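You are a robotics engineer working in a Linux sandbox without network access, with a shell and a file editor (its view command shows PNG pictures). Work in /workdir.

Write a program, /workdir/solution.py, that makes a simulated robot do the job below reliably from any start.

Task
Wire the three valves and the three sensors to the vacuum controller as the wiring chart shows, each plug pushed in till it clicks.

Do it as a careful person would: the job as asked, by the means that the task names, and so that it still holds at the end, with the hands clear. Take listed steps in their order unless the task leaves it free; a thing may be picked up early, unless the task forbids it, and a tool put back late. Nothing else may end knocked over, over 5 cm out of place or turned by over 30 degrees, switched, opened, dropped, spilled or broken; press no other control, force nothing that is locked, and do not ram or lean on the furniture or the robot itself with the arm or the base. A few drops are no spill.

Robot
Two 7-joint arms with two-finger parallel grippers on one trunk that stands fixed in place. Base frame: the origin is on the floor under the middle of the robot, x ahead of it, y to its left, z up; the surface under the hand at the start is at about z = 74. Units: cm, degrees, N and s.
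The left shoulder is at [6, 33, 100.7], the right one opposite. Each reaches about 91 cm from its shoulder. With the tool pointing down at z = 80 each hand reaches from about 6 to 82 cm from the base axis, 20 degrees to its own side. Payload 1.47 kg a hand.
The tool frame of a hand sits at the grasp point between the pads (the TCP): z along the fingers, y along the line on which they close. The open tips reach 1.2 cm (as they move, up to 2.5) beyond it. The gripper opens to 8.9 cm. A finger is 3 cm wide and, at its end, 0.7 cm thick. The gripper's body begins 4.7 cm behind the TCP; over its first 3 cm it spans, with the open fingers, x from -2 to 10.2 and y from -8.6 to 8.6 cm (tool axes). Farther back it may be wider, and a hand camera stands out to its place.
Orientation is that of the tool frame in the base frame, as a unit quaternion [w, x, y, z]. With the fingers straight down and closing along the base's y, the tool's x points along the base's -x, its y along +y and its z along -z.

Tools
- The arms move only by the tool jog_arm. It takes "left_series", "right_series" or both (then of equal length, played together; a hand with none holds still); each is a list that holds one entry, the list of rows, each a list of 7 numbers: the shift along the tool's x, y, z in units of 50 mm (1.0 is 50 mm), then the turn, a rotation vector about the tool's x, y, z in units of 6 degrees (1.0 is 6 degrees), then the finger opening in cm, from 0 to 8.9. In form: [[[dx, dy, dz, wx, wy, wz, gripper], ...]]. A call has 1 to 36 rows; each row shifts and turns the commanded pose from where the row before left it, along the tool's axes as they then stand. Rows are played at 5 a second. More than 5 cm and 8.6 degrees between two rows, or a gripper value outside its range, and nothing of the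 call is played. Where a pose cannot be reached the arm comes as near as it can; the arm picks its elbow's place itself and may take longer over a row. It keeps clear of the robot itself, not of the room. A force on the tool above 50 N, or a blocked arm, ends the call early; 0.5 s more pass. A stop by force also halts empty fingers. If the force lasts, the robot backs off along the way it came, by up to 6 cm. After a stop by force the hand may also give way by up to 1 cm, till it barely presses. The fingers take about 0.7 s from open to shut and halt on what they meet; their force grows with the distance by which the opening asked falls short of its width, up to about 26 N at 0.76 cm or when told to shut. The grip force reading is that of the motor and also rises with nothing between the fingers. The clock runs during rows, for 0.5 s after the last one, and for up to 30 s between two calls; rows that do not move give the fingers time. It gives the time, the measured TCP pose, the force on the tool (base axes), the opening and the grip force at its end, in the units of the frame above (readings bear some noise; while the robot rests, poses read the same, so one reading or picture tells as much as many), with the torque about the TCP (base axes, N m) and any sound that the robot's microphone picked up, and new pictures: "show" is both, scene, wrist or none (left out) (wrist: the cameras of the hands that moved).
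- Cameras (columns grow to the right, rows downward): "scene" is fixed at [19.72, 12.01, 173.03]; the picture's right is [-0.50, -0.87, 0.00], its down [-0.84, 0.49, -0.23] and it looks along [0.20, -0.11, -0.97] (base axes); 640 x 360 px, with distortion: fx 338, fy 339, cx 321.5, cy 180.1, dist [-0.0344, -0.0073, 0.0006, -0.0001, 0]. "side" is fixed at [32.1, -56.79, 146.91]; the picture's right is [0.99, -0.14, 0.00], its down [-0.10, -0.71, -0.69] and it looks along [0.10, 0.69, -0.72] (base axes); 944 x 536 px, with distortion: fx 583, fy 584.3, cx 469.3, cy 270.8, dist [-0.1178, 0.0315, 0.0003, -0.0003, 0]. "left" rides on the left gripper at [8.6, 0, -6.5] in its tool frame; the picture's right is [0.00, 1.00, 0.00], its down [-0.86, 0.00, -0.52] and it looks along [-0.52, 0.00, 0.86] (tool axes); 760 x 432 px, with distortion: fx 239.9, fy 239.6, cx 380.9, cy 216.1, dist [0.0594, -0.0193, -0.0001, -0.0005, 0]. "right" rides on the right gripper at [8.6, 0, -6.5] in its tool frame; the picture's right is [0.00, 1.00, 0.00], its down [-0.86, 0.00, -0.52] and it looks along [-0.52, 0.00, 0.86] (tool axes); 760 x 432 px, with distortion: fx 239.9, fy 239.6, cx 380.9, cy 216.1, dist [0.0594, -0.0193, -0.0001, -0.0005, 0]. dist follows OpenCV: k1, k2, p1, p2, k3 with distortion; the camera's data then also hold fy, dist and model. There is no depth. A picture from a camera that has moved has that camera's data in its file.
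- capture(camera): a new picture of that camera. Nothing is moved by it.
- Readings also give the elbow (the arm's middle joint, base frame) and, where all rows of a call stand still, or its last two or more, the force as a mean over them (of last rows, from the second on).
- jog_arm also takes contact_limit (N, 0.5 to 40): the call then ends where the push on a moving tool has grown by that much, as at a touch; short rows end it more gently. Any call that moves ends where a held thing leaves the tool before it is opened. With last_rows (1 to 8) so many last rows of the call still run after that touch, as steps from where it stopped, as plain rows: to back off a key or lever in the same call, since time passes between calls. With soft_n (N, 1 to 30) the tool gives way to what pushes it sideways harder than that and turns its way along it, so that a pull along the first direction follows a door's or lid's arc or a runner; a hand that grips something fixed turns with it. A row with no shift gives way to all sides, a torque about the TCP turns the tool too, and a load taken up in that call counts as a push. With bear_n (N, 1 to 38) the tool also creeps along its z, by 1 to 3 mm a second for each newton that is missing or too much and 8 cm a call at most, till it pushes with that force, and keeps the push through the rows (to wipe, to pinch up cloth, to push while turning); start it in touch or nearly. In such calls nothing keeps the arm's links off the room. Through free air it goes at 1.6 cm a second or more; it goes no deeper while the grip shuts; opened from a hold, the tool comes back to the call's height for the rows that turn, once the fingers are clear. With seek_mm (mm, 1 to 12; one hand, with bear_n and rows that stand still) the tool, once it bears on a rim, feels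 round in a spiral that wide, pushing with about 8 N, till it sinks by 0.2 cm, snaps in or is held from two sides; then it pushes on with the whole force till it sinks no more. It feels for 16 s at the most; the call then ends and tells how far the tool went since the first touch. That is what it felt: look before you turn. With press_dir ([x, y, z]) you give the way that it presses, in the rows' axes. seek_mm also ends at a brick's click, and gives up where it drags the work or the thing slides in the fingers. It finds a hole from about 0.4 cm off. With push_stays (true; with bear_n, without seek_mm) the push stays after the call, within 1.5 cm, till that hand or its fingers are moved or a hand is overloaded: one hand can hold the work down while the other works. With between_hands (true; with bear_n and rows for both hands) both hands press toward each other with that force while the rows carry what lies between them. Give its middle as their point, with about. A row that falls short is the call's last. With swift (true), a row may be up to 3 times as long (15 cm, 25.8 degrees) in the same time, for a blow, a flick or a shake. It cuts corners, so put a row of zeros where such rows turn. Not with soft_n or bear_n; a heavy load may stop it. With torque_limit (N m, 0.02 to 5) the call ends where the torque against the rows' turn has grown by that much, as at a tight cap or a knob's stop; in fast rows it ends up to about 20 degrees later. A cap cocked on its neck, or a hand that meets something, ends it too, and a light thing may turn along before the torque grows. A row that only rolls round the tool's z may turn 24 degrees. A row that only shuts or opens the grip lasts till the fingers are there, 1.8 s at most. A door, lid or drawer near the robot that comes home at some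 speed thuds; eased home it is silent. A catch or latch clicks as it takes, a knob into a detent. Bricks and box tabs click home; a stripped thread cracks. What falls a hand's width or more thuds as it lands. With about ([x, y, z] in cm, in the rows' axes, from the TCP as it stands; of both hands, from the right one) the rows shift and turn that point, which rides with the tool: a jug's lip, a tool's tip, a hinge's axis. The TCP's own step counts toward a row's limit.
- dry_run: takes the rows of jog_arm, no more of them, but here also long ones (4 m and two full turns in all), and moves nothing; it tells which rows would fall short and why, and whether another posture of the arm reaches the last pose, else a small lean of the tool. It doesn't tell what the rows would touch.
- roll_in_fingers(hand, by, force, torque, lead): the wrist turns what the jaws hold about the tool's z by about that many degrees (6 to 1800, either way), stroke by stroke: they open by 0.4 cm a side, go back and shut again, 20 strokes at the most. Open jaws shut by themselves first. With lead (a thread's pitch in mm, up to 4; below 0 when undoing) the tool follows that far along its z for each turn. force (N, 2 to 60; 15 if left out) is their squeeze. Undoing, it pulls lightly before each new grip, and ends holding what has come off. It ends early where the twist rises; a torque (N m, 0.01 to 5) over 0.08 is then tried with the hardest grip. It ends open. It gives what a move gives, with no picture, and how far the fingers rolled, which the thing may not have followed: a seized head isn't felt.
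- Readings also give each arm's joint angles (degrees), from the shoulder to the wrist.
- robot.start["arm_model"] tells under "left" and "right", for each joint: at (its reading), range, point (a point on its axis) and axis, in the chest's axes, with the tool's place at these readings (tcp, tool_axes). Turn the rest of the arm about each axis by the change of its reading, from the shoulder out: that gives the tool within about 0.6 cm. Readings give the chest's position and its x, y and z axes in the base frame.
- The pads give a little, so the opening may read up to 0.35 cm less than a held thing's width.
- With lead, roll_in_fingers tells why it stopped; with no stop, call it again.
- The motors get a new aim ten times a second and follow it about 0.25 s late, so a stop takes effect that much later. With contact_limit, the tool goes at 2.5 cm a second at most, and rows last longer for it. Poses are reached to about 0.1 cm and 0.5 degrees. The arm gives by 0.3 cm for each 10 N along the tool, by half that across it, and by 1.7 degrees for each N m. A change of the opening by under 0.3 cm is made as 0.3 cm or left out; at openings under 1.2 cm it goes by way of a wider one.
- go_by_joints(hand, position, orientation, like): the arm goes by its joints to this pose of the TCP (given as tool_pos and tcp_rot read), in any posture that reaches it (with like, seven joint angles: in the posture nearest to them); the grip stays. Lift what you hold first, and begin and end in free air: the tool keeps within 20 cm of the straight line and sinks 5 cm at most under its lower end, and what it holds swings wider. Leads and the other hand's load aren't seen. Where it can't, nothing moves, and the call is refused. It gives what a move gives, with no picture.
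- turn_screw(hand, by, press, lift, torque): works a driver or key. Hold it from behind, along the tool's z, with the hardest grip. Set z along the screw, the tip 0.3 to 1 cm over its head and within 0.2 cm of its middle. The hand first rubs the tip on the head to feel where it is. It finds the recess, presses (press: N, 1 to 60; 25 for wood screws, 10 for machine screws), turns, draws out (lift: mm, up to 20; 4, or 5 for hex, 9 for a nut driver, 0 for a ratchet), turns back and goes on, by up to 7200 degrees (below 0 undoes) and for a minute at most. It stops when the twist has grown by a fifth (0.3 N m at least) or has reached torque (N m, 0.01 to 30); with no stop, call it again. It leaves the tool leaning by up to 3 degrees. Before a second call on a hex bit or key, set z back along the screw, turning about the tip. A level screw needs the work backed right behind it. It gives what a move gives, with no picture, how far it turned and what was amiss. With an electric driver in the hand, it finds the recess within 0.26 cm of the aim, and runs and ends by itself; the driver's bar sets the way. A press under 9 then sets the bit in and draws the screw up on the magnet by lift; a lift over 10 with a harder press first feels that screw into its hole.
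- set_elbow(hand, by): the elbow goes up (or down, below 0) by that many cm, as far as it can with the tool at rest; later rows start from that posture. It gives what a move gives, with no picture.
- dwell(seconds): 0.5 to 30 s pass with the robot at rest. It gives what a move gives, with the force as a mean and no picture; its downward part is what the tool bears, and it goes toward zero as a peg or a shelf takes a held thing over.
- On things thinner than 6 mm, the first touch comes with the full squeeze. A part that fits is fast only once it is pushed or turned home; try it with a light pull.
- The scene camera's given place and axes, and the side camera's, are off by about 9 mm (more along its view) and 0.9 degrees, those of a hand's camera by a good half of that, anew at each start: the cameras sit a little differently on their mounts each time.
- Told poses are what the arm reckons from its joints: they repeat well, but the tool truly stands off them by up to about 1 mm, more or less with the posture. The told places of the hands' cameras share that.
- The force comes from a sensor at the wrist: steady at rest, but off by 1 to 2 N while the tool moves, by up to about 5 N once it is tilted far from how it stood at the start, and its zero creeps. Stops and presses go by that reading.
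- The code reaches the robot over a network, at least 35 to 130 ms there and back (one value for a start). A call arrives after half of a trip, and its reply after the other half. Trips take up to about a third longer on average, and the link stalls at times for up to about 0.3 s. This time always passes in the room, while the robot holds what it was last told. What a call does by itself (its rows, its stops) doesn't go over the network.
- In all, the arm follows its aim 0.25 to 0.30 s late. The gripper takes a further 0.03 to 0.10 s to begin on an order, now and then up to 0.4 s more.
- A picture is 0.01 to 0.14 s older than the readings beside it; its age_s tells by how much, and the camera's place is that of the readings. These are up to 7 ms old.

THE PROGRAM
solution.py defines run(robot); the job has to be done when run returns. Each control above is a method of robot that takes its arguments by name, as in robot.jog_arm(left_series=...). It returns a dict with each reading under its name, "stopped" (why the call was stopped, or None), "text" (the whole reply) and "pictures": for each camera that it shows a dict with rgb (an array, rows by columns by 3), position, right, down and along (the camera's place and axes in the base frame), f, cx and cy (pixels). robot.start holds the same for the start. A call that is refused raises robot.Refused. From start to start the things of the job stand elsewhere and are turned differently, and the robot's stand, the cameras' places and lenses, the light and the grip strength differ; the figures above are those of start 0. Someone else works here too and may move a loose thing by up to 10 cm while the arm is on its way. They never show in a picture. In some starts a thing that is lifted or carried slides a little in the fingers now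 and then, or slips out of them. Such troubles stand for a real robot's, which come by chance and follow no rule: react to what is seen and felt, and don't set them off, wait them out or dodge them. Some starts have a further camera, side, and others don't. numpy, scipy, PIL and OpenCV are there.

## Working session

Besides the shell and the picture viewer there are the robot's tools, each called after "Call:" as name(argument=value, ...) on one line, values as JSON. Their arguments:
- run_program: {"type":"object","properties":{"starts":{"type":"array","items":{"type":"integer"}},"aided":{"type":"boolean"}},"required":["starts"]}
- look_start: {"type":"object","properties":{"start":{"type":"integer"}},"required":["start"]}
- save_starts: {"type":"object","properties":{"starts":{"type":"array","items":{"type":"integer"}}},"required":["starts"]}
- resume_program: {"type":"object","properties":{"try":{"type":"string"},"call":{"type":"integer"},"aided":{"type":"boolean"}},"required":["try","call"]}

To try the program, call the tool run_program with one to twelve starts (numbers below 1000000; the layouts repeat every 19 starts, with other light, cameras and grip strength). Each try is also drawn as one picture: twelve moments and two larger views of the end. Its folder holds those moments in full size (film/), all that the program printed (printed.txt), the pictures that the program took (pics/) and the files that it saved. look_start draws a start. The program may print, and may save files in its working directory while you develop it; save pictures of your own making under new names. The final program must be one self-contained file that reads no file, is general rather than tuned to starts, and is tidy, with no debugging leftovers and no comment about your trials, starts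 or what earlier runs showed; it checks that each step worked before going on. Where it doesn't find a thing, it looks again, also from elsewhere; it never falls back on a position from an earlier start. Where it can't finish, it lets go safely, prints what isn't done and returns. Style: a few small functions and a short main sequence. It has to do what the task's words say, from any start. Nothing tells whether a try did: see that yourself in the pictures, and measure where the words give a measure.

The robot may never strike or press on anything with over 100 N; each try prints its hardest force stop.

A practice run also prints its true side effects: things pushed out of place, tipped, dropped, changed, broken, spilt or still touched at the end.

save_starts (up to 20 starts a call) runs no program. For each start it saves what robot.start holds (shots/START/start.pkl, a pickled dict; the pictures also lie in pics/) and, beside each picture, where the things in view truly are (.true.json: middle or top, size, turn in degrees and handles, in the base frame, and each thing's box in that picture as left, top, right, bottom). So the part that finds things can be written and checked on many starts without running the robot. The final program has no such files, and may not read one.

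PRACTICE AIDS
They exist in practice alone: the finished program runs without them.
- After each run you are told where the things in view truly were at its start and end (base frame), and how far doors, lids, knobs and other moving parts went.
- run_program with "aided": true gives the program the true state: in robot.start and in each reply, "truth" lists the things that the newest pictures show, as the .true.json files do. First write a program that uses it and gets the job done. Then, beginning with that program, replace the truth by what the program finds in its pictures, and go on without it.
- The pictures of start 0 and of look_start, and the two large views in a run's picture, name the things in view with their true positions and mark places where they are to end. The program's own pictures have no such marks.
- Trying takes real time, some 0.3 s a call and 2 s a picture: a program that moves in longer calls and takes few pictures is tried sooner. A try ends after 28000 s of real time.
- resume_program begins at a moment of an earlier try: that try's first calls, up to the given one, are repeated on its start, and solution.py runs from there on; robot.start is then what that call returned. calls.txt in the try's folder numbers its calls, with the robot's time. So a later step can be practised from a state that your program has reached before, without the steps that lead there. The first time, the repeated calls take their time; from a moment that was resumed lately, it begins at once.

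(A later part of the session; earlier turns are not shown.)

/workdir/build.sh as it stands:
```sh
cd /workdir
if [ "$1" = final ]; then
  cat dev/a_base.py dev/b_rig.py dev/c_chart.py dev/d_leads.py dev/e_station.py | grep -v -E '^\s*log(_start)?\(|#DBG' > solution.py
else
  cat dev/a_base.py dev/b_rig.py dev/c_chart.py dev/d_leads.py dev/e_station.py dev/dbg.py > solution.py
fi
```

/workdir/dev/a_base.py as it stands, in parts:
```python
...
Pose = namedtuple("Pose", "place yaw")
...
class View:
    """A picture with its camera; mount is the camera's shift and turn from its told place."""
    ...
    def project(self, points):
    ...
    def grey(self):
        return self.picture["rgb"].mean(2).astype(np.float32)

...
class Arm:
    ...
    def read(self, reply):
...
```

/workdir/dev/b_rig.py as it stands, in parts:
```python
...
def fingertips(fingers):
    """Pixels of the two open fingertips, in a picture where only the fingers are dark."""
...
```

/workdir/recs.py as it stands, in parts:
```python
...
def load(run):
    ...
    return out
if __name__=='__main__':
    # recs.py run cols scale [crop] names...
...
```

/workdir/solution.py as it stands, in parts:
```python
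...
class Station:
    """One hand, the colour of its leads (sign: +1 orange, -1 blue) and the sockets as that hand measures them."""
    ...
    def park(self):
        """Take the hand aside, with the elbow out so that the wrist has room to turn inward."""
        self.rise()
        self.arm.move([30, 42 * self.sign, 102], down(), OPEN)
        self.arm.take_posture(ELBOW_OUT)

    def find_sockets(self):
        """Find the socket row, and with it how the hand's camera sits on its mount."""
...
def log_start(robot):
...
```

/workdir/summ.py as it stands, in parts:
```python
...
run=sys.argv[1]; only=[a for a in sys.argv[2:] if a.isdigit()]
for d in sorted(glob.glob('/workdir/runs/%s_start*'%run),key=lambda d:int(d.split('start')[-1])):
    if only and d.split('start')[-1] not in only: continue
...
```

```bash
cd /workdir; awk '{n=($1=="#")?$2:$1} (n>=54 && n<=75) || (n>=192 && n<=201) || (n>=219 && n<=247)' runs/025_start23/log.txt | grep -v "plug score" | cut -c1-220; sed -n '232,239p' runs/025_start23/calls.txt | cut -c1-250; grep "cal " runs/025_start23/log.txt
```

```text
   54 [006_hover] hover [-7.4  18.23] 42 crowding [0.  0.3 0.3] pin 0.00 TRUE [-0.23 -0.07 -0.49] dyaw 0 tilt 90
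#  55   turn 42.02 [-0.28 -0.23  0.13] (-0.80 20.81 127.00)
   59   pinch [-0.01 -0.05  0.04] 
   60   width 0.00 [-0.4 -0.2  9.3]
   60   BADGRASP
   64 [007_survey] survey 1 (3) [0.99] 
   64   plugs 5 5 (([-7.12 17.99] 41) ([-10.93   1.77] 20) ([-10.51  25.24] -32) ([-8.01 29.3 ] -27) ([-12.64   6.04] 20)) 
   64   pairs ((0 1) (2 5) (3 4)) [2.75 3.47 0.44] margin 47.78
   64 SECOND 3 [-7. 18.] 41
   66 [008_hover] hover [-7.1  18.11] 41 crowding [0.  0.3 0.3] pin 0.00 TRUE [-0.28 -0.13 -0.49] dyaw 1 tilt 90
   66   SHIFT grip [-0.4 -0.   0. ] move [-4.01  2.65] spin 20 lift 0.60 cost 0.08
#  67   turn 41.96 [0.21 0.08 0.34] (-0.39 19.50 126.41)
   71   pinch [ 0.02 -0.02  0.02] 
   72   width 0.00 [-0.5  0.3  9. ]
  192 [022_hover] hover [-8.03 24.5 ] 55 crowding [0.  0.3 0.3] pin 0.00 TRUE [-0.29 -0.08 -0.49] dyaw 1 tilt 89
# 193   turn 55.19 [-0.31 -0.16  0.3 ] (12.69 48.09 125.50)
  197   pinch [-0.03  0.05  0.06] 
  198   width 0.87 [-1.2  0.5  5.2]
  198   BADGRASP
  219 [026_hover] hover [-12.34  25.87] 80 crowding [0.  0.3 0.3] pin 0.00 TRUE [-0.38  0.12 -0.59] dyaw 1 tilt 89
# 220   turn 80.95 [ 0.3  -0.35  0.27] (7.23 47.80 126.49)
  224   pinch [-0.01 -0.05  0.03] 
  225   width 1.08 [-1.3  1.1  4.1]
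  225   BADGRASP
  229 [027_survey] survey 3 (1 2 3 4 5) [0.99 0.99 1.   1.   1.  ] 
  229   plugs 1 1 (([-12.24  25.76] 79)) 
  229   pairs ((0 1)) [1.68] margin 97.32
  229 SECOND 4 [-12.  26.] 79
  231 [028_hover] hover [-12.23  25.83] 80 crowding [0.  0.3 0.3] pin 0.00 TRUE [-0.32  0.04 -0.59] dyaw 0 tilt 89
  231   SHIFT grip [-0.4  0.   0. ] move [-6.65  0.47] spin 28 lift 0.60 cost 0.17
# 232   turn 80.19 [-0.07  0.09  0.3 ] (6.40 47.21 126.90)
  236   pinch [-0.03 -0.01  0.08] 
# 237       stop: stopped in row 2 (left hand): the force on the tool passed its limit at 50 N (the readings are from after the stop); the
# 237       > stops so far: 1, the hardest at 50 N | stopped in row 2 (left hand): the force on the tool passed its limit at 50 N (the readings are from after the stop); the commanded pose is now the measured one
  237   width 0.00 [ 0.  -0.7  3.7]
# 238       > stops so far: 1, the hardest at 50 N
# 239       > stops so far: 1, the hardest at 50 N
# 240       > stops so far: 1, the hardest at 50 N
  241 [029_survey] survey 4 (1 2 3 4 5) [0.98 0.97 0.99 0.98 0.99] 
  241   plugs 1 1 (([-11.69  25.6 ] 76)) 
  241   pairs ((0 1)) [1.42] margin 97.58
  241 SECOND 4 [-12.  26.] 76
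# 242       > stops so far: 1, the hardest at 50 N
  243 [030_hover] hover [-11.73  25.53] 79 crowding [0.  0.3 0.3] pin 0.00 TRUE [-0.34  0.13 -0.49] dyaw -1 tilt 89
# 244       > stops so far: 1, the hardest at 50 N
# 244   turn 79.33 [-0.41 -0.04  0.26] (6.90 46.81 127.08)
# 245       > stops so far: 1, the hardest at 50 N
# 246       > stops so far: 1, the hardest at 50 N
# 247       > stops so far: 1, the hardest at 50 N
232 450.9 s jog_arm
233 452.2 s jog_arm
234 457.6 s jog_arm
235 459.2 s jog_arm
236 461.8 s jog_arm
237 463.2 s jog_arm
238 464.6 s jog_arm
239 472.9 s jog_arm
   18 cal [ 0.02 -0.46 -1.91 -0.17 -0.13  0.8  47.92 -8.72 78.09 -0.46] (12 7 4 6 7) 0.54 0.44
  281 cal [-0.12 -0.37  1.05  0.27  0.57  0.39 48.18 -8.96 77.53  0.1 ] (6 5 6 4 5) 0.32 0.28
```

```bash
cd /workdir; python3 recs.py 025_start23 3 1.6 crop=220,20,560,260 6 8 10 22 24 26 28 30 31
```

```text
(no output)
```

View /workdir/v/z.png

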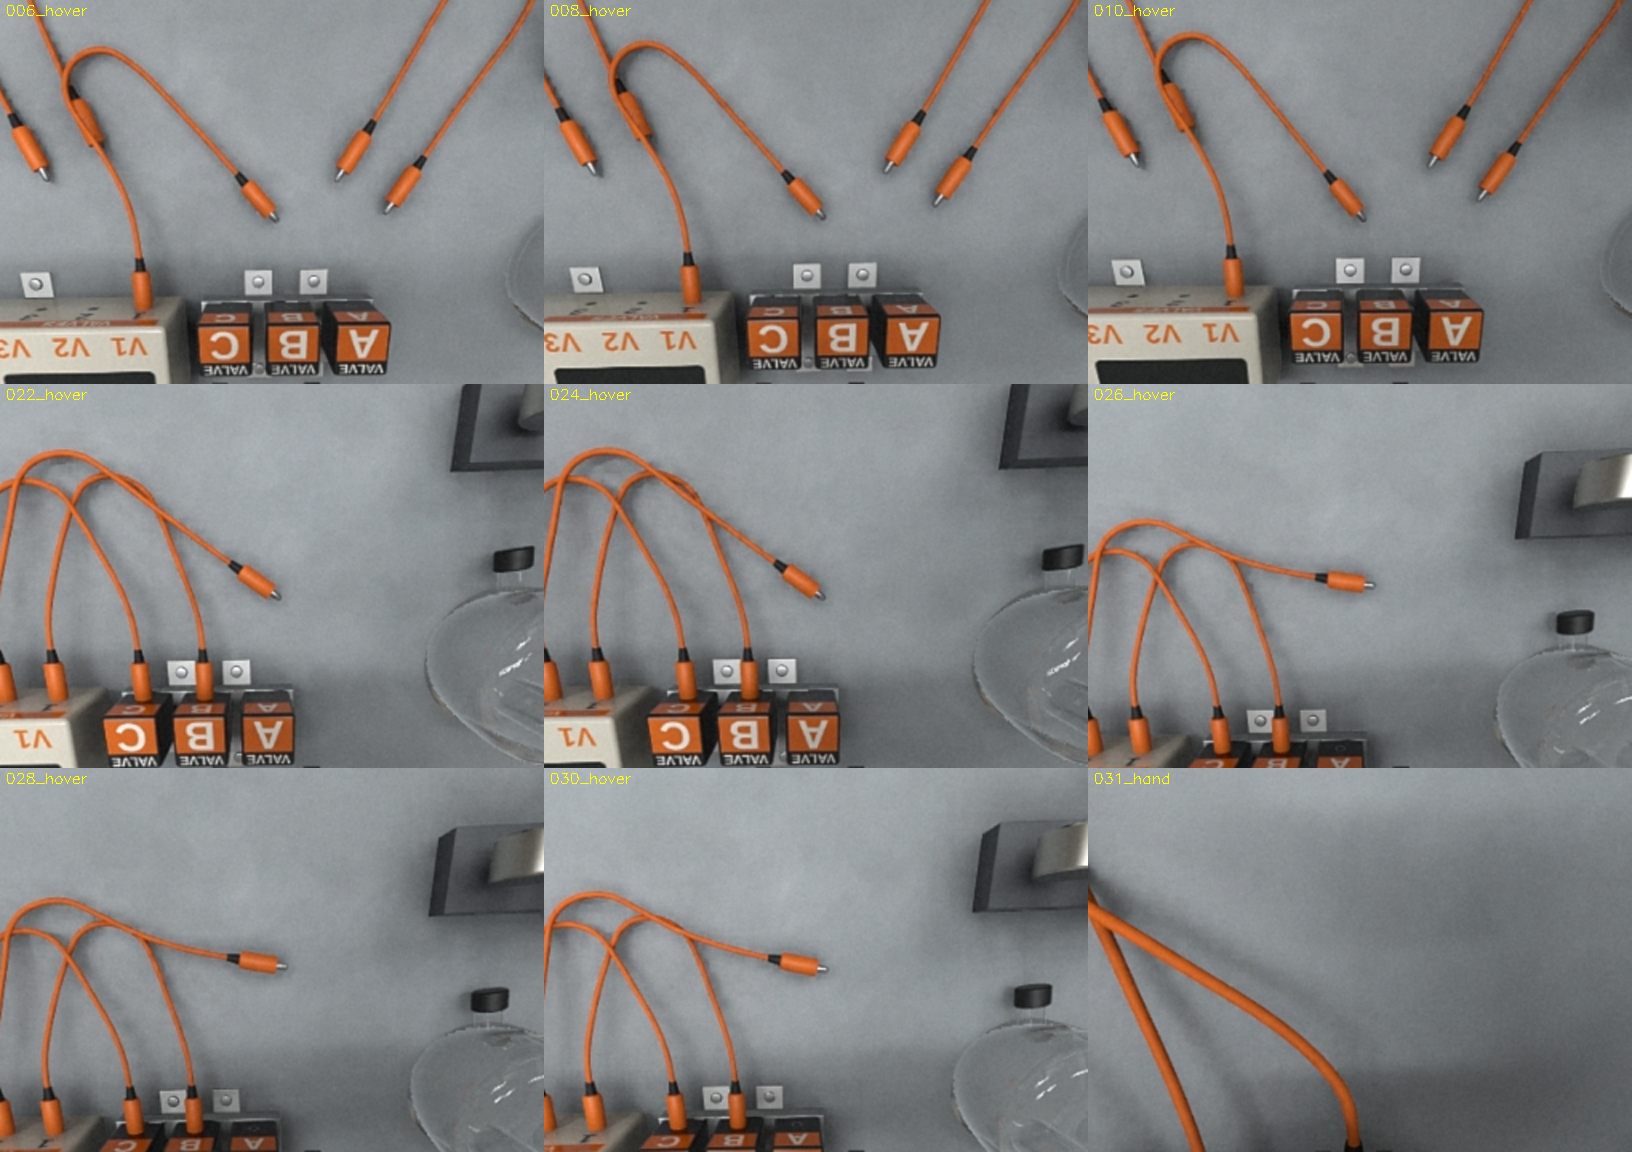

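```bash
cd /workdir; grep -H " cal " runs/02[15]_start*/log.txt runs/014_start*/log.txt runs/013_start*/log.txt | sed 's/runs\///; s/\/log.txt//; s/  */ /g'
```

```text
021_start0: 18 cal [-0.33 0.34 0.28 -0.47 -0.26 -0.02 53.23 5.91 77.53 -0.13] (12 7 5 6 7) 0.42 0.25
021_start0: 198 cal [ 0.34 -0.06 0.24 -1.09 0. 0.17 53.34 6.05 77.57 -0. ] (6 5 6 4 5) 0.54 0.22
021_start11: 18 cal [-0. -0.06 0.11 0.03 -0.07 -0.42 48.19 1.01 77.56 -0. ] (12 7 5 6 7) 0.22 0.15
021_start11: 193 cal [-0.35 0.24 -0.5 -0.22 -0.15 -0.21 48.15 1.04 77.64 -0.02] (6 4 5 4 5) 0.30 0.17
021_start12: 18 cal [-0.37 0.71 0.42 0.36 0.53 0.19 53.31 0.99 77.57 0.15] (12 6 6 6 6) 0.22 0.15
021_start12: 216 cal [ 0.09 0.48 -0.94 -0.29 0.11 -0.23 53.23 1.01 77.52 0.02] (6 4 5 4 5) 0.22 0.17
021_start13: 18 cal [-0.7 -0.02 0.08 -0.2 -0.37 -0.23 53.16 6.03 77.55 0.13] (12 7 5 6 7) 0.26 0.22
021_start13: 535 cal [-0.11 -0.21 1.07 0.17 0.34 0.43 53.2 6.01 77.45 0.01] (7 5 6 4 5) 0.18 0.11
021_start14: 18 cal [ 0.07 -0.23 -0.19 -0.13 -0.33 0.46 63.11 -3.98 77.66 -0.03] (12 6 5 6 8) 0.34 0.25
021_start14: 198 cal [ 0.58 0.45 -0.18 0.06 0.29 -0.42 63.27 -3.95 77.35 0. ] (6 4 5 4 5) 0.74 0.32
021_start17: 18 cal [ 0.17 0.7 -0.22 0.21 -0.19 0.08 48.16 0.96 77.48 -0.05] (12 6 6 6 7) 0.59 0.15
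021_start17: 261 cal [ 0.22 -0.17 1.19 0.02 -0.73 -0.01 48.15 1.09 77.57 0.11] (6 5 6 4 5) 0.43 0.26
021_start18: 18 cal [-0.48 0.18 0.77 0.03 -0.1 0.2 53.17 5.95 77.5 0. ] (12 8 5 6 7) 0.30 0.23
021_start18: 284 cal [-0.38 -0.34 0.78 0.13 -0.31 0.2 53.09 6.04 77.56 0.31] (6 4 5 3 5) 0.27 0.19
021_start6: 18 cal [ 0.36 0.24 -0.66 0.6 0.66 0.55 53.22 6.03 77.55 0.11] (12 6 5 6 7) 0.17 0.10
021_start6: 214 cal [-0.51 -0.34 -0.56 -0. -0.04 -0.58 53.18 6.04 77.52 0.06] (6 4 5 4 5) 0.17 0.13
025_start19: 18 cal [-0.43 0.32 0.35 0.26 -0.61 0.9 53.21 5.97 77.51 0.02] (12 8 6 6 7) 0.20 0.17
025_start19: 203 cal [ 0.29 0.42 -0.75 -0.02 0.06 0.29 53.25 6.03 77.53 0.09] (6 4 5 4 5) 0.34 0.24
025_start20: 18 cal [ 0.54 0.44 1.87 -0.57 -0.48 0.95 58.31 0.98 77.59 0.12] (12 7 5 4 6) 0.24 0.14
025_start20: 231 cal [ 0.58 -0.2 -0.7 -0.31 -0.09 0.01 58.15 1.05 77.52 -0.01] (6 5 5 4 4) 0.33 0.16
025_start21: 18 cal [-0.35 0.43 -0.16 -0.16 -0.04 0.43 53.23 -4.04 77.55 -0.12] (12 5 5 6 7) 0.28 0.20
025_start21: 205 cal [-0.43 -0.42 -0.14 0.52 0.4 0.08 53.19 -3.94 77.46 0.17] (6 4 5 4 5) 0.32 0.25
025_start22: 18 cal [-0.04 0.32 0.44 0.45 -0.02 0.19 58.17 1.04 77.51 0.05] (12 7 6 6 6) 0.28 0.23
025_start22: 329 cal [ 0.29 -0.09 0.18 -0.41 -0.39 1.1 58.23 0.96 77.61 -0.15] (6 5 6 4 5) 0.19 0.14
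025_start23: 18 cal [ 0.02 -0.46 -1.91 -0.17 -0.13 0.8 47.92 -8.72 78.09 -0.46] (12 7 4 6 7) 0.54 0.44
025_start23: 281 cal [-0.12 -0.37 1.05 0.27 0.57 0.39 48.18 -8.96 77.53 0.1 ] (6 5 6 4 5) 0.32 0.28
025_start27: 18 cal [-0.44 0.03 0.03 -0.42 -0.13 -0.04 53.23 -9.01 77.55 0.02] (12 7 5 6 7) 0.14 0.07
025_start27: 197 cal [ 0.68 0.05 0.09 -0.79 -0.01 0.18 53.2 -8.97 77.52 -0.07] (6 4 4 4 5) 0.17 0.12
025_start30: 18 cal [ 0.21 -0.06 1.67 -1.34 -0.15 0.22 48.22 1.01 77.51 0.04] (12 7 5 5 7) 0.15 0.11
025_start30: 199 cal [-0.4 0.37 0.09 0.64 -0.93 0.41 48.23 1.07 77.5 0.03] (6 3 4 3 5) 0.15 0.10
025_start32: 18 cal [ 0.44 0.34 -0.94 0.89 -0.04 0.21 53.24 5.96 77.49 -0.09] (12 5 4 5 7) 0.26 0.21
025_start32: 203 cal [ 0.17 -0.14 -0.1 -0.06 -0.26 -0.26 53.16 6.05 77.52 0.07] (6 5 6 4 6) 0.24 0.17
025_start34: 18 cal [ 0.56 -0.01 -1.19 0.47 -0.95 0.23 63.15 -8.91 77.47 -0.02] (12 7 6 6 8) 0.18 0.12
025_start34: 231 cal [ 0.32 0.38 0.13 0.63 -0.31 0. 63.21 -8.94 77.51 -0.14] (6 5 5 4 4) 0.24 0.16
025_start37: 18 cal [ 0.37 -0.25 -0.94 -0.39 -0.5 0.16 53.26 6.15 77.56 0.06] (12 6 5 6 8) 0.17 0.09
025_start37: 300 cal [ 0.41 0.17 0.52 -0.33 -0.26 0.1 53.18 6.07 77.58 0.18] (6 5 6 4 5) 0.33 0.24
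014_start1: 16 cal [-0.52 -0.17 -0.78 0.01 0.7 0.62 58.2 0.98 77.57 0.16] (12 7 6 6 8) 0.29 0.20
014_start1: 289 cal [ 0.28 0.16 0.75 0.18 0.39 -0.11 58.32 1.01 77.49 -0.15] (6 5 5 4 5) 0.19 0.11
014_start10: 16 cal [-0.07 0.12 0.92 -0.65 -0.39 0.32 58.14 11.12 77.53 -0.05] (12 8 6 6 7) 0.35 0.19
014_start10: 272 cal [ 0.1 -0.37 -0.39 0.1 0.19 -0.05 58.06 11.01 77.54 0.08] (6 5 5 4 5) 0.21 0.16
014_start11: 16 cal [-0.09 -0.14 0.12 -0.19 -0.02 -0.43 48.18 0.96 77.57 0.02] (12 7 5 6 7) 0.18 0.12
014_start11: 196 cal [-0.35 0.23 -0.5 -0.08 -0.16 -0.21 48.12 1.02 77.62 -0.01] (6 4 5 4 5) 0.37 0.20
014_start16: 16 cal [ 0.2 -0.24 -0.67 -0.45 -0.52 0.07 48.24 -3.98 77.55 0.12] (12 6 5 6 8) 0.32 0.20
014_start16: 189 cal [-0.53 -0.05 0.17 0.61 0.15 0.01 48.15 -4.01 77.62 -0.05] (6 4 5 4 5) 0.34 0.28
014_start3: 16 cal [ 0.19 0.23 0.91 -0.29 0.38 0.03 58.21 0.87 77.55 -0.05] (12 6 5 5 6) 0.16 0.09
014_start3: 266 cal [ 0.24 -0.18 -1.14 0.2 -0.02 -0.11 58.28 1.02 77.54 -0.01] (6 4 5 4 5) 0.19 0.09
014_start5: 16 cal [-0.12 0.38 0.26 0.75 0.23 -0.18 53.26 -4.05 77.53 0.09] (12 6 6 6 7) 0.26 0.15
014_start5: 190 cal [-0.28 0.09 -0.3 -0.46 0.05 0.12 53.23 -3.99 77.58 -0.05] (6 4 6 4 5) 0.16 0.12
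014_start7: 16 cal [-0.16 -0. 0.95 0.44 -0.37 -0.72 63.18 10.82 77.56 -0.03] (12 7 5 5 6) 0.32 0.18
014_start7: 189 cal [-0.02 0.08 1.23 -0.26 0.38 -0.72 63.2 11.03 77.54 0. ] (6 5 6 4 5) 0.17 0.12
014_start9: 16 cal [-0.37 -0.43 -0.13 0.1 -0.33 0.73 58.17 -8.98 77.55 -0.04] (12 7 5 6 6) 0.15 0.10
014_start9: 199 cal [-0.01 -1.2 0.22 -0.07 0.16 0.05 58.11 -8.92 77.57 0.23] (6 5 5 4 6) 0.36 0.26
013_start1: 16 cal [-0.5 -0.3 -0.73 -0.6 0.72 0.69 58.22 1.04 77.6 -0. ] (12 7 6 6 9) 0.23 0.21
013_start1: 292 cal [ 0.3 0.16 0.71 0.13 0.33 -0.12 58.31 1.03 77.51 -0.04] (6 5 4 4 4) 0.41 0.23
013_start11: 16 cal [ 0. -0.11 0.12 0.01 -0.05 -0.41 48.2 1.01 77.5 -0.03] (12 7 5 6 7) 0.19 0.06
013_start11: 282 cal [-0.33 0.29 -0.44 0.09 -0.17 -0.17 48.19 0.98 77.56 -0.11] (9 5 5 5 6) 0.26 0.14
013_start16: 16 cal [ 0.28 -0.17 -0.68 -0.29 -0.63 0.15 48.27 -4.04 77.53 0.03] (12 6 5 6 8) 0.58 0.23
013_start16: 282 cal [-0.5 -0.1 0.23 0.66 0.11 0.14 48.22 -4.01 77.52 -0.3 ] (9 5 5 5 6) 0.46 0.28
013_start2: 16 cal [ 0.08 0.26 -0.18 -0.04 -0.22 0.46 53.22 -4.01 77.46 0.21] (12 6 5 6 8) 0.19 0.12
013_start2: 225 cal [-0.31 0.3 0.16 0.27 -0.01 0.24 53.26 -3.93 77.57 -0.06] (6 4 6 4 5) 0.23 0.21
013_start4: 16 cal [-0.35 0.11 0.26 0.25 -0.11 -0.33 48.23 -9.12 77.6 0.12] (12 7 5 6 7) 0.25 0.18
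013_start4: 238 cal [-0.09 -0.15 -0.29 0.51 0.36 -0.43 48.19 -8.91 77.53 -0.09] (6 4 5 4 6) 0.20 0.16
013_start8: 16 cal [-0.07 0.26 -0.95 0.37 0.25 -0.36 53.15 -9.01 77.59 -0.03] (12 6 5 6 7) 0.20 0.13
013_start8: 240 cal [-0.37 -0.78 0.39 0.07 -0.95 0.11 53.11 -8.99 77.51 0. ] (6 4 5 4 4) 0.26 0.15
```

```bash
cd /workdir; sh build.sh; cat >> solution.py <<'E'

_calibrate = calibrate
def calibrate(pictures, tips, row):
    with open('cal.pkl', 'ab') as f:
        pickle.dump(([dict(p, rgb=cv2.imencode('.png', p['rgb'])[1]) for p in pictures], tips, tuple(row)), f)
    return _calibrate(pictures, tips, row)

def run(robot):
    log_start(robot)
    S = Station(robot, "left", 1), Station(robot, "right", -1)
    for s in S: s.park()
    for s in S:
        s.find_sockets(); s.park()
E
```

```text
(no output)
```

Call:
run_program(starts=[23,14,38,39,40,41,42,43], aided=true)

```text
start 23: the program ran to its end; ended at 60 s after 38 calls; force stops 0; side effects: none; picture: runs/026_start23/film.png
truly, at the start (base frame, cm): orange lead middle [27.5, -8.3, 74.3]; orange plug middle [35.2, -2.9, 74.6], turned 111.0 degrees; orange plug middle [36.9, -7.2, 74.6], turned 111.0 degrees; orange lead middle [30.7, 3.6, 74.3]; orange plug middle [39.0, 8.3, 74.6], turned 106.0 degrees; orange plug middle [40.2, 3.9, 74.6], turned 106.0 degrees; orange lead middle [30.7, 23.2, 74.3]; orange plug middle [39.7, 20.3, 74.6], turned 58.0 degrees; orange plug middle [37.3, 16.4, 74.6], turned 58.0 degrees; blue lead middle [25.5, -11.9, 74.5]; blue plug middle [35.2, -11.5, 74.7], turned 83.0 degrees; blue plug middle [34.5, -15.4, 74.6], turned 81.0 degrees; blue lead middle [23.4, -23.5, 74.4]; blue plug middle [32.4, -22.1, 74.6], turned -76.0 degrees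; blue plug middle [32.1, -26.6, 74.7], turned -116.0 degrees; blue lead middle [33.1, -35.0, 74.3]
truly, at the end (base frame, cm): orange lead middle [27.5, -8.3, 74.3]; orange plug middle [35.2, -2.9, 74.6], turned 111.0 degrees; orange plug middle [36.9, -7.2, 74.6], turned 111.0 degrees; orange lead middle [30.7, 3.6, 74.3]; orange plug middle [39.0, 8.3, 74.6], turned 106.0 degrees; orange plug middle [40.2, 3.9, 74.6], turned 106.0 degrees; orange lead middle [30.7, 23.2, 74.3]; orange plug middle [39.7, 20.3, 74.6], turned 58.0 degrees; orange plug middle [37.3, 16.4, 74.6], turned 58.0 degrees; blue lead middle [25.5, -11.9, 74.5]; blue plug middle [35.2, -11.5, 74.7], turned 83.0 degrees; blue plug middle [34.5, -15.4, 74.6], turned 81.0 degrees; blue lead middle [23.4, -23.5, 74.4]; blue plug middle [32.4, -22.1, 74.6], turned -76.0 degrees; blue plug middle [32.1, -26.6, 74.7], turned -116.0 degrees; blue lead middle [33.1, -35.0, 74.3]

start 14: the program ran to its end; ended at 66 s after 38 calls; force stops 0; side effects: none; picture: runs/026_start14/film.png
truly, at the start (base frame, cm): orange lead middle [46.7, -1.4, 74.3]; orange plug middle [55.0, 3.2, 74.6], turned 105.0 degrees; orange plug middle [56.2, -1.2, 74.6], turned 105.0 degrees; orange lead middle [47.1, 13.7, 74.3]; orange plug middle [56.5, 13.1, 74.6], turned 72.0 degrees; orange plug middle [55.1, 8.7, 74.6], turned 72.0 degrees; orange lead middle [47.3, 26.1, 74.3]; orange plug middle [56.6, 27.9, 74.6], turned 87.0 degrees; orange plug middle [56.3, 23.3, 74.6], turned 87.0 degrees; blue lead middle [46.3, -8.5, 74.3]; blue plug middle [55.6, -5.4, 74.6], turned 95.0 degrees; blue plug middle [55.9, -10.0, 74.6], turned 95.0 degrees; blue lead middle [40.7, -14.5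, 74.3]; blue plug middle [50.1, -16.9, 74.6], turned 62.0 degrees; blue plug middle [48.0, -21.0, 74.6], turned 62.0 degrees; blue lead middle [43.4, -25.5, 74.3]
truly, at the end (base frame, cm): orange lead middle [46.7, -1.4, 74.3]; orange plug middle [55.0, 3.2, 74.6], turned 105.0 degrees; orange plug middle [56.2, -1.2, 74.6], turned 105.0 degrees; orange lead middle [47.1, 13.7, 74.3]; orange plug middle [56.5, 13.1, 74.6], turned 72.0 degrees; orange plug middle [55.1, 8.7, 74.6], turned 72.0 degrees; orange lead middle [47.3, 26.1, 74.3]; orange plug middle [56.6, 27.9, 74.6], turned 87.0 degrees; orange plug middle [56.3, 23.3, 74.6], turned 87.0 degrees; blue lead middle [46.3, -8.5, 74.3]; blue plug middle [55.6, -5.4, 74.6], turned 95.0 degrees; blue plug middle [55.9, -10.0, 74.6], turned 95.0 degrees; blue lead middle [40.7, -14.5, 74.3]; blue plug middle [50.1, -16.9, 74.6], turned 62.0 degrees; blue plug middle [48.0, -21.0, 74.6], turned 62.0 degrees; blue lead middle [43.4, -25.5, 74.3]

start 38: the program ran to its end; ended at 63 s after 38 calls; force stops 0; side effects: none; picture: runs/026_start38/film.png
truly, at the start (base frame, cm): orange lead middle [31.5, 13.7, 74.5]; orange plug middle [40.6, 11.0, 74.6], turned 64.0 degrees; orange plug middle [38.6, 7.7, 74.6], turned 63.0 degrees; orange lead middle [33.6, 18.9, 74.3]; orange plug middle [42.6, 21.6, 74.6], turned 96.0 degrees; orange plug middle [42.8, 18.1, 74.6], turned 98.0 degrees; orange lead middle [31.4, 34.5, 74.3]; orange plug middle [40.9, 33.7, 74.6], turned 71.0 degrees; orange plug middle [39.4, 29.4, 74.6], turned 71.0 degrees; blue lead middle [38.6, -0.1, 74.3]; blue plug middle [48.1, 2.1, 74.6], turned 89.0 degrees; blue plug middle [48.0, -2.5,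 74.6], turned 90.0 degrees; blue lead middle [30.3, -5.9, 74.3]; blue plug middle [40.0, -6.5, 74.6], turned 73.0 degrees; blue plug middle [38.7, -10.9, 74.6], turned 73.0 degrees; blue lead middle [37.0, -22.0, 74.3]
truly, at the end (base frame, cm): orange lead middle [31.5, 13.7, 74.5]; orange plug middle [40.6, 11.0, 74.6], turned 64.0 degrees; orange plug middle [38.6, 7.7, 74.6], turned 63.0 degrees; orange lead middle [33.6, 18.9, 74.3]; orange plug middle [42.6, 21.6, 74.6], turned 96.0 degrees; orange plug middle [42.8, 18.1, 74.6], turned 98.0 degrees; orange lead middle [31.4, 34.5, 74.3]; orange plug middle [40.9, 33.7, 74.6], turned 71.0 degrees; orange plug middle [39.4, 29.4, 74.6], turned 71.0 degrees; blue lead middle [38.6, -0.1, 74.3]; blue plug middle [48.1, 2.1, 74.6], turned 89.0 degrees; blue plug middle [48.0, -2.5, 74.6], turned 90.0 degrees; blue lead middle [30.3, -5.9, 74.3]; blue plug middle [40.0, -6.5, 74.6], turned 73.0 degrees; blue plug middle [38.7, -10.9, 74.6], turned 73.0 degrees; blue lead middle [37.0, -22.0, 74.3]

start 39: the program ran to its end; ended at 61 s after 38 calls; force stops 0; side effects: none; picture: runs/026_start39/film.png
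truly, at the start (base frame, cm): orange lead middle [37.7, 4.5, 74.3]; orange plug middle [47.0, 6.3, 74.6], turned 87.0 degrees; orange plug middle [46.8, 1.7, 74.6], turned 87.0 degrees; orange lead middle [44.5, 18.8, 74.3]; orange plug middle [53.2, 15.0, 74.6], turned 53.0 degrees; orange plug middle [50.4, 11.4, 74.6], turned 53.0 degrees; orange lead middle [41.9, 27.8, 74.3]; orange plug middle [51.0, 30.5, 74.6], turned 93.0 degrees; orange plug middle [51.2, 25.9, 74.6], turned 93.0 degrees; blue lead middle [44.3, -1.4, 74.3]; blue plug middle [54.1, -1.5, 74.6], turned 72.0 degrees; blue plug middle [52.7, -5.8, 74.6], turned 72.0 degrees; blue lead middle [39.3, -11.5, 74.3]; blue plug middle [49.0, -11.1, 74.6], turned 79.0 degrees; blue plug middle [48.0, -15.6, 74.6], turned 79.0 degrees; blue lead middle [29.5, -19.7, 74.2]
truly, at the end (base frame, cm): orange lead middle [37.7, 4.5, 74.3]; orange plug middle [47.0, 6.3, 74.6], turned 87.0 degrees; orange plug middle [46.8, 1.7, 74.6], turned 87.0 degrees; orange lead middle [44.5, 18.8, 74.3]; orange plug middle [53.2, 15.0, 74.6], turned 53.0 degrees; orange plug middle [50.4, 11.4, 74.6], turned 53.0 degrees; orange lead middle [41.9, 27.8, 74.3]; orange plug middle [51.0, 30.5, 74.6], turned 93.0 degrees; orange plug middle [51.2, 25.9, 74.6], turned 93.0 degrees; blue lead middle [44.3, -1.4, 74.3]; blue plug middle [54.1, -1.5, 74.6], turned 72.0 degrees; blue plug middle [52.7, -5.8, 74.6], turned 72.0 degrees; blue lead middle [39.3, -11.5, 74.3]; blue plug middle [49.0, -11.1, 74.6], turned 79.0 degrees; blue plug middle [48.0, -15.6, 74.6], turned 79.0 degrees; blue lead middle [29.5, -19.7, 74.2]

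start 40: the program ran to its end; ended at 61 s after 38 calls; force stops 0; side effects: none; picture: runs/026_start40/film.png
truly, at the start (base frame, cm): orange lead middle [31.7, 0.3, 74.3]; orange plug middle [40.6, 3.7, 74.6], turned 97.0 degrees; orange plug middle [41.1, -0.9, 74.6], turned 97.0 degrees; orange lead middle [31.8, 7.8, 74.3]; orange plug middle [40.1, 12.5, 74.6], turned 105.0 degrees; orange plug middle [41.3, 8.0, 74.6], turned 105.0 degrees; orange lead middle [33.7, 19.5, 74.3]; orange plug middle [42.4, 23.1, 74.6], turned 98.0 degrees; orange plug middle [43.1, 18.5, 74.6], turned 98.0 degrees; blue lead middle [32.6, -6.7, 74.5]; blue plug middle [42.2, -5.3, 74.6], turned 85.0 degrees; blue plug middle [41.8, -9.7, 74.6], turned 83.0 degrees; blue lead middle [38.5, -12.2, 74.3]; blue plug middle [47.7, -15.0, 74.6], turned 60.0 degrees; blue plug middle [45.4, -19.0, 74.6], turned 60.0 degrees; blue lead middle [31.6, -26.6, 74.3]
truly, at the end (base frame, cm): orange lead middle [31.7, 0.3, 74.3]; orange plug middle [40.6, 3.7, 74.6], turned 97.0 degrees; orange plug middle [41.1, -0.9, 74.6], turned 97.0 degrees; orange lead middle [31.8, 7.8, 74.3]; orange plug middle [40.1, 12.5, 74.6], turned 105.0 degrees; orange plug middle [41.3, 8.0, 74.6], turned 105.0 degrees; orange lead middle [33.7, 19.5, 74.3]; orange plug middle [42.4, 23.1, 74.6], turned 98.0 degrees; orange plug middle [43.1, 18.5, 74.6], turned 98.0 degrees; blue lead middle [32.6, -6.7, 74.5]; blue plug middle [42.2, -5.3, 74.6], turned 85.0 degrees; blue plug middle [41.8, -9.7, 74.6], turned 83.0 degrees; blue lead middle [38.5, -12.2, 74.3]; blue plug middle [47.7, -15.0, 74.6], turned 60.0 degrees; blue plug middle [45.4, -19.0, 74.6], turned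 60.0 degrees; blue lead middle [31.6, -26.6, 74.3]

start 41: the program ran to its end; ended at 60 s after 38 calls; force stops 0; side effects: none; picture: runs/026_start41/film.png
truly, at the start (base frame, cm): orange lead middle [38.0, 3.6, 74.3]; orange plug middle [47.2, 6.1, 74.6], turned 91.0 degrees; orange plug middle [47.3, 1.5, 74.6], turned 91.0 degrees; orange lead middle [42.3, 12.2, 74.3]; orange plug middle [50.0, 17.7, 74.6], turned 112.0 degrees; orange plug middle [51.7, 13.4, 74.6], turned 112.0 degrees; orange lead middle [43.4, 29.7, 74.3]; orange plug middle [52.6, 27.4, 74.6], turned 62.0 degrees; orange plug middle [50.5, 23.4, 74.6], turned 62.0 degrees; blue lead middle [40.5, -6.7, 74.3]; blue plug middle [49.2, -2.3, 74.6], turned 103.0 degrees; blue plug middle [50.3, -6.8, 74.6], turned 103.0 degrees; blue lead middle [38.3, -14.0, 74.3]; blue plug middle [47.6, -11.4, 74.6], turned 92.0 degrees; blue plug middle [47.8, -16.0, 74.6], turned 92.0 degrees; blue lead middle [42.5, -28.3, 74.3]
truly, at the end (base frame, cm): orange lead middle [38.0, 3.6, 74.3]; orange plug middle [47.2, 6.1, 74.6], turned 91.0 degrees; orange plug middle [47.3, 1.5, 74.6], turned 91.0 degrees; orange lead middle [42.3, 12.2, 74.3]; orange plug middle [50.0, 17.7, 74.6], turned 112.0 degrees; orange plug middle [51.7, 13.4, 74.6], turned 112.0 degrees; orange lead middle [43.4, 29.7, 74.3]; orange plug middle [52.6, 27.4, 74.6], turned 62.0 degrees; orange plug middle [50.5, 23.4, 74.6], turned 62.0 degrees; blue lead middle [40.5, -6.7, 74.3]; blue plug middle [49.2, -2.3, 74.6], turned 103.0 degrees; blue plug middle [50.3, -6.8, 74.6], turned 103.0 degrees; blue lead middle [38.3, -14.0, 74.3]; blue plug middle [47.6, -11.4, 74.6], turned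 92.0 degrees; blue plug middle [47.8, -16.0, 74.6], turned 92.0 degrees; blue lead middle [42.5, -28.3, 74.3]

start 42: the program ran to its end; ended at 62 s after 38 calls; force stops 0; side effects: none; picture: runs/026_start42/film.png
truly, at the start (base frame, cm): orange lead middle [27.5, -8.3, 74.3]; orange plug middle [35.2, -2.9, 74.6], turned 111.0 degrees; orange plug middle [36.9, -7.2, 74.6], turned 111.0 degrees; orange lead middle [30.7, 3.6, 74.3]; orange plug middle [39.0, 8.3, 74.6], turned 106.0 degrees; orange plug middle [40.2, 3.9, 74.6], turned 106.0 degrees; orange lead middle [30.7, 23.2, 74.3]; orange plug middle [39.7, 20.3, 74.6], turned 58.0 degrees; orange plug middle [37.3, 16.4, 74.6], turned 58.0 degrees; blue lead middle [25.5, -11.9, 74.5]; blue plug middle [35.2, -11.5, 74.7], turned 83.0 degrees; blue plug middle [34.5, -15.4, 74.6], turned 81.0 degrees; blue lead middle [23.4, -23.5, 74.4]; blue plug middle [32.4, -22.1, 74.6], turned -76.0 degrees; blue plug middle [32.1, -26.6, 74.7], turned -116.0 degrees; blue lead middle [33.1, -35.0, 74.3]
truly, at the end (base frame, cm): orange lead middle [27.5, -8.3, 74.3]; orange plug middle [35.2, -2.9, 74.6], turned 111.0 degrees; orange plug middle [36.9, -7.2, 74.6], turned 111.0 degrees; orange lead middle [30.7, 3.6, 74.3]; orange plug middle [39.0, 8.3, 74.6], turned 106.0 degrees; orange plug middle [40.2, 3.9, 74.6], turned 106.0 degrees; orange lead middle [30.7, 23.2, 74.3]; orange plug middle [39.7, 20.3, 74.6], turned 58.0 degrees; orange plug middle [37.3, 16.4, 74.6], turned 58.0 degrees; blue lead middle [25.5, -11.9, 74.5]; blue plug middle [35.2, -11.5, 74.7], turned 83.0 degrees; blue plug middle [34.5, -15.4, 74.6], turned 81.0 degrees; blue lead middle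 [23.4, -23.5, 74.4]; blue plug middle [32.4, -22.1, 74.6], turned -76.0 degrees; blue plug middle [32.1, -26.6, 74.7], turned -116.0 degrees; blue lead middle [33.1, -35.0, 74.3]

start 43: the program ran to its end; ended at 65 s after 38 calls; force stops 0; side effects: none; picture: runs/026_start43/film.png
truly, at the start (base frame, cm): orange lead middle [32.6, -0.7, 74.3]; orange plug middle [41.3, 2.9, 74.6], turned 98.0 degrees; orange plug middle [42.0, -1.6, 74.6], turned 98.0 degrees; orange lead middle [31.6, 9.5, 74.3]; orange plug middle [40.1, 13.7, 74.6], turned 102.0 degrees; orange plug middle [41.1, 9.2, 74.6], turned 102.0 degrees; orange lead middle [32.9, 21.1, 74.3]; orange plug middle [42.0, 23.5, 74.6], turned 90.0 degrees; orange plug middle [42.1, 18.9, 74.6], turned 91.0 degrees; blue lead middle [34.7, -10.5, 74.3]; blue plug middle [43.3, -6.0, 74.6], turned 104.0 degrees; blue plug middle [44.4, -10.5, 74.6], turned 104.0 degrees; blue lead middle [32.9, -19.3, 74.3]; blue plug middle [41.8, -15.3, 74.6], turned 101.0 degrees; blue plug middle [42.6, -19.8, 74.6], turned 101.0 degrees; blue lead middle [33.0, -27.2, 74.3]
truly, at the end (base frame, cm): orange lead middle [32.6, -0.7, 74.3]; orange plug middle [41.3, 2.9, 74.6], turned 98.0 degrees; orange plug middle [42.0, -1.6, 74.6], turned 98.0 degrees; orange lead middle [31.6, 9.5, 74.3]; orange plug middle [40.1, 13.7, 74.6], turned 102.0 degrees; orange plug middle [41.1, 9.2, 74.6], turned 102.0 degrees; orange lead middle [32.9, 21.1, 74.3]; orange plug middle [42.0, 23.5, 74.6], turned 90.0 degrees; orange plug middle [42.1, 18.9, 74.6], turned 91.0 degrees; blue lead middle [34.7, -10.5, 74.3]; blue plug middle [43.3, -6.0, 74.6], turned 104.0 degrees; blue plug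 middle [44.4, -10.5, 74.6], turned 104.0 degrees; blue lead middle [32.9, -19.3, 74.3]; blue plug middle [41.8, -15.3, 74.6], turned 101.0 degrees; blue plug middle [42.6, -19.8, 74.6], turned 101.0 degrees; blue lead middle [33.0, -27.2, 74.3]
```

```bash
cd /workdir; grep -H " cal " runs/026_start*/log.txt | sed 's/runs\///; s/\/log.txt//; s/  */ /g'; cat > t_cal3.py <<'E'
import sys,glob,pickle
exec(open('dev/a_base.py').read()+open('dev/b_rig.py').read())
np.set_printoptions(precision=2, suppress=True, linewidth=250)
def log(*a,**k): pass
def cals(pat='026'):
    for d in sorted(glob.glob('runs/%s_start*'%pat)):
        with open(d+'/cal.pkl','rb') as f:
            k=0
            while True:
                try: P,tips,row=pickle.load(f)
                except EOFError: break
                yield d.split('start')[-1]+'LR'[k%2],[dict(p,rgb=cv2.imdecode(p['rgb'],1)) for p in P],tips,Pose(*row)
                k+=1
if __name__=='__main__':
    ims=[]
    for name,P,tips,row in cals():
        fingers=np.max([View(p,np.zeros(6)).grey() for p in P],0)
        t=fingertips(fingers)
        im=cv2.cvtColor(cv2.resize(fingers[215:335,200:565],None,fx=1.3,fy=1.3,interpolation=cv2.INTER_CUBIC).clip(0,255).astype(np.uint8),cv2.COLOR_GRAY2BGR)
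        for u,v in t: cv2.circle(im,(int((u-200)*1.3),int((v-215)*1.3)),2,(0,0,255),-1)
        cv2.putText(im,name,(200,15),0,.5,(255,0,0),1); ims.append(im)
        print(name,t.ravel(),(t-View(P[-1],np.zeros(6)).project(tips)).ravel(),P[0]['f'],P[0]['cx'],P[0]['cy'])
    cv2.imwrite('v/z.png',np.vstack([np.hstack(ims[i:i+4]) for i in range(0,16,4)]))
E
python3 t_cal3.py
```

```text
026_start14: 18 cal [ 0.16 -0.24 -0.26 -0.19 -0.34 0.41 63.15 -3.92 77.67 0.06] (12 6 4 6 7) 1.17 0.40
026_start14: 34 cal [ 0.56 0.33 -0.17 -0.49 0.17 -0.37 63.18 -4.02 77.54 0.02] (12 7 5 6 7) 0.91 0.38
026_start23: 18 cal [ 0. -0.67 -1.84 -0.78 -0.1 0.73 47.96 -8.78 78.05 -0.38] (12 6 4 6 7) 0.51 0.43
026_start23: 34 cal [-0.11 -0.39 1.02 0.27 0.55 0.41 48.16 -9.02 77.56 0.05] (12 7 6 6 7) 0.28 0.18
026_start38: 18 cal [ 0.13 -0.58 0.66 -0.43 -0.24 0.4 53.23 5.92 77.52 -0.03] (12 8 6 6 8) 0.72 0.24
026_start38: 34 cal [ 0.15 -0.12 0.37 -0.96 0.4 0. 53.32 6.02 77.54 -0.09] (12 7 6 6 7) 0.75 0.46
026_start39: 18 cal [-0.56 0.05 0.71 0.16 0.11 0.07 58.23 0.98 77.54 -0. ] (12 8 5 6 7) 0.30 0.24
026_start39: 34 cal [ 0.09 0.03 0.18 -0.13 0.17 0.59 58.05 1. 77.52 0.13] (12 6 6 6 7) 0.34 0.19
026_start40: 18 cal [ 0.11 0.26 -0.32 -0.25 0.33 0.31 53.27 -4.11 77.58 0.22] (12 6 5 6 8) 0.21 0.09
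026_start40: 34 cal [-0.18 -0.16 0.53 0.08 0. 0.61 53.21 -4.03 77.47 -0.05] (12 8 6 6 8) 0.24 0.13
026_start41: 18 cal [-0.4 0.31 0.36 -0.54 0.46 -0.41 58.24 0.76 77.83 0.21] (12 7 6 6 7) 0.53 0.32
026_start41: 34 cal [ 0.13 0.14 0.68 0.2 0.03 -0.24 58.16 1.09 77.48 -0.06] (12 7 6 6 7) 0.42 0.24
026_start42: 18 cal [-0.5 -0.25 -1.13 -0.46 -0.13 0.27 48.19 -8.97 77.6 0.1 ] (12 7 5 6 8) 0.34 0.18
026_start42: 34 cal [-0.37 0.51 0.27 -0.43 -0.14 -0.4 48.2 -9.03 77.46 -0.05] (12 6 5 5 7) 0.28 0.14
026_start43: 18 cal [ 0.2 0.1 -0.24 -0.24 0.1 -0.34 53.19 -4.04 77.53 0.04] (12 7 4 6 7) 0.18 0.09
026_start43: 34 cal [-0.14 -0.05 0.69 0.17 -0.23 -0.03 53.26 -4.14 77.53 -0.45] (12 7 6 6 7) 0.44 0.29
14L [266.29 274.75 491.92 274.  ] [ 1.6  3.7 -4.6  2.9] 239.9 380.9 216.1
14R [248.57 256.25 477.64 257.25] [-12.48 -11.13 -16.71 -10.63] 239.9 380.9 216.1
23L [282.48 278.25 481.28 271.25] [ 20.58   7.06 -18.15  -0.35] 239.9 380.9 216.1
23R [250.46 285.25 510.42 283.  ] [-13.26  18.56  13.94  16.28] 239.9 380.9 216.1
38L [256.04 288.   503.06 286.25] [-9.64 17.38  6.6  16.13] 239.9 380.9 216.1
38R [252.18 269.   492.28 268.25] [-10.13   1.04  -1.78   0.49] 239.9 380.9 216.1
39L [269.27 275.25 519.02 275.5 ] [ 4.93  3.69 23.06  3.93] 239.9 380.9 216.1
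39R [258.56 267.75 495.6  264.75] [-4.57  0.85 -0.55 -1.58] 239.9 380.9 216.1
40L [262.8  262.25 487.05 260.75] [-0.2  -8.12 -7.71 -9.54] 239.9 380.9 216.1
40R [259.62 276.   505.25 273.5 ] [-1.66  8.44 11.71  6.04] 239.9 380.9 216.1
41L [266.41 260.   505.23 262.  ] [ 3.32 -8.51 11.13 -7.29] 239.9 380.9 216.1
41R [250.92 267.   500.61 268.25] [-12.49   0.54   4.94   1.54] 239.9 380.9 216.1
42L [288.87 269.5  496.87 268.75] [23.58 -2.33 -0.27 -2.42] 239.9 380.9 216.1
42R [269.27 252.5  507.74 254.25] [  6.7  -14.17  12.83 -11.86] 239.9 380.9 216.1
43L [261.63 265.   486.57 265.75] [-2.73 -5.2  -8.36 -4.15] 239.9 380.9 216.1
43R [259.41 272.25 509.57 272.  ] [-3.97  5.79 13.79  5.89] 239.9 380.9 216.1
```

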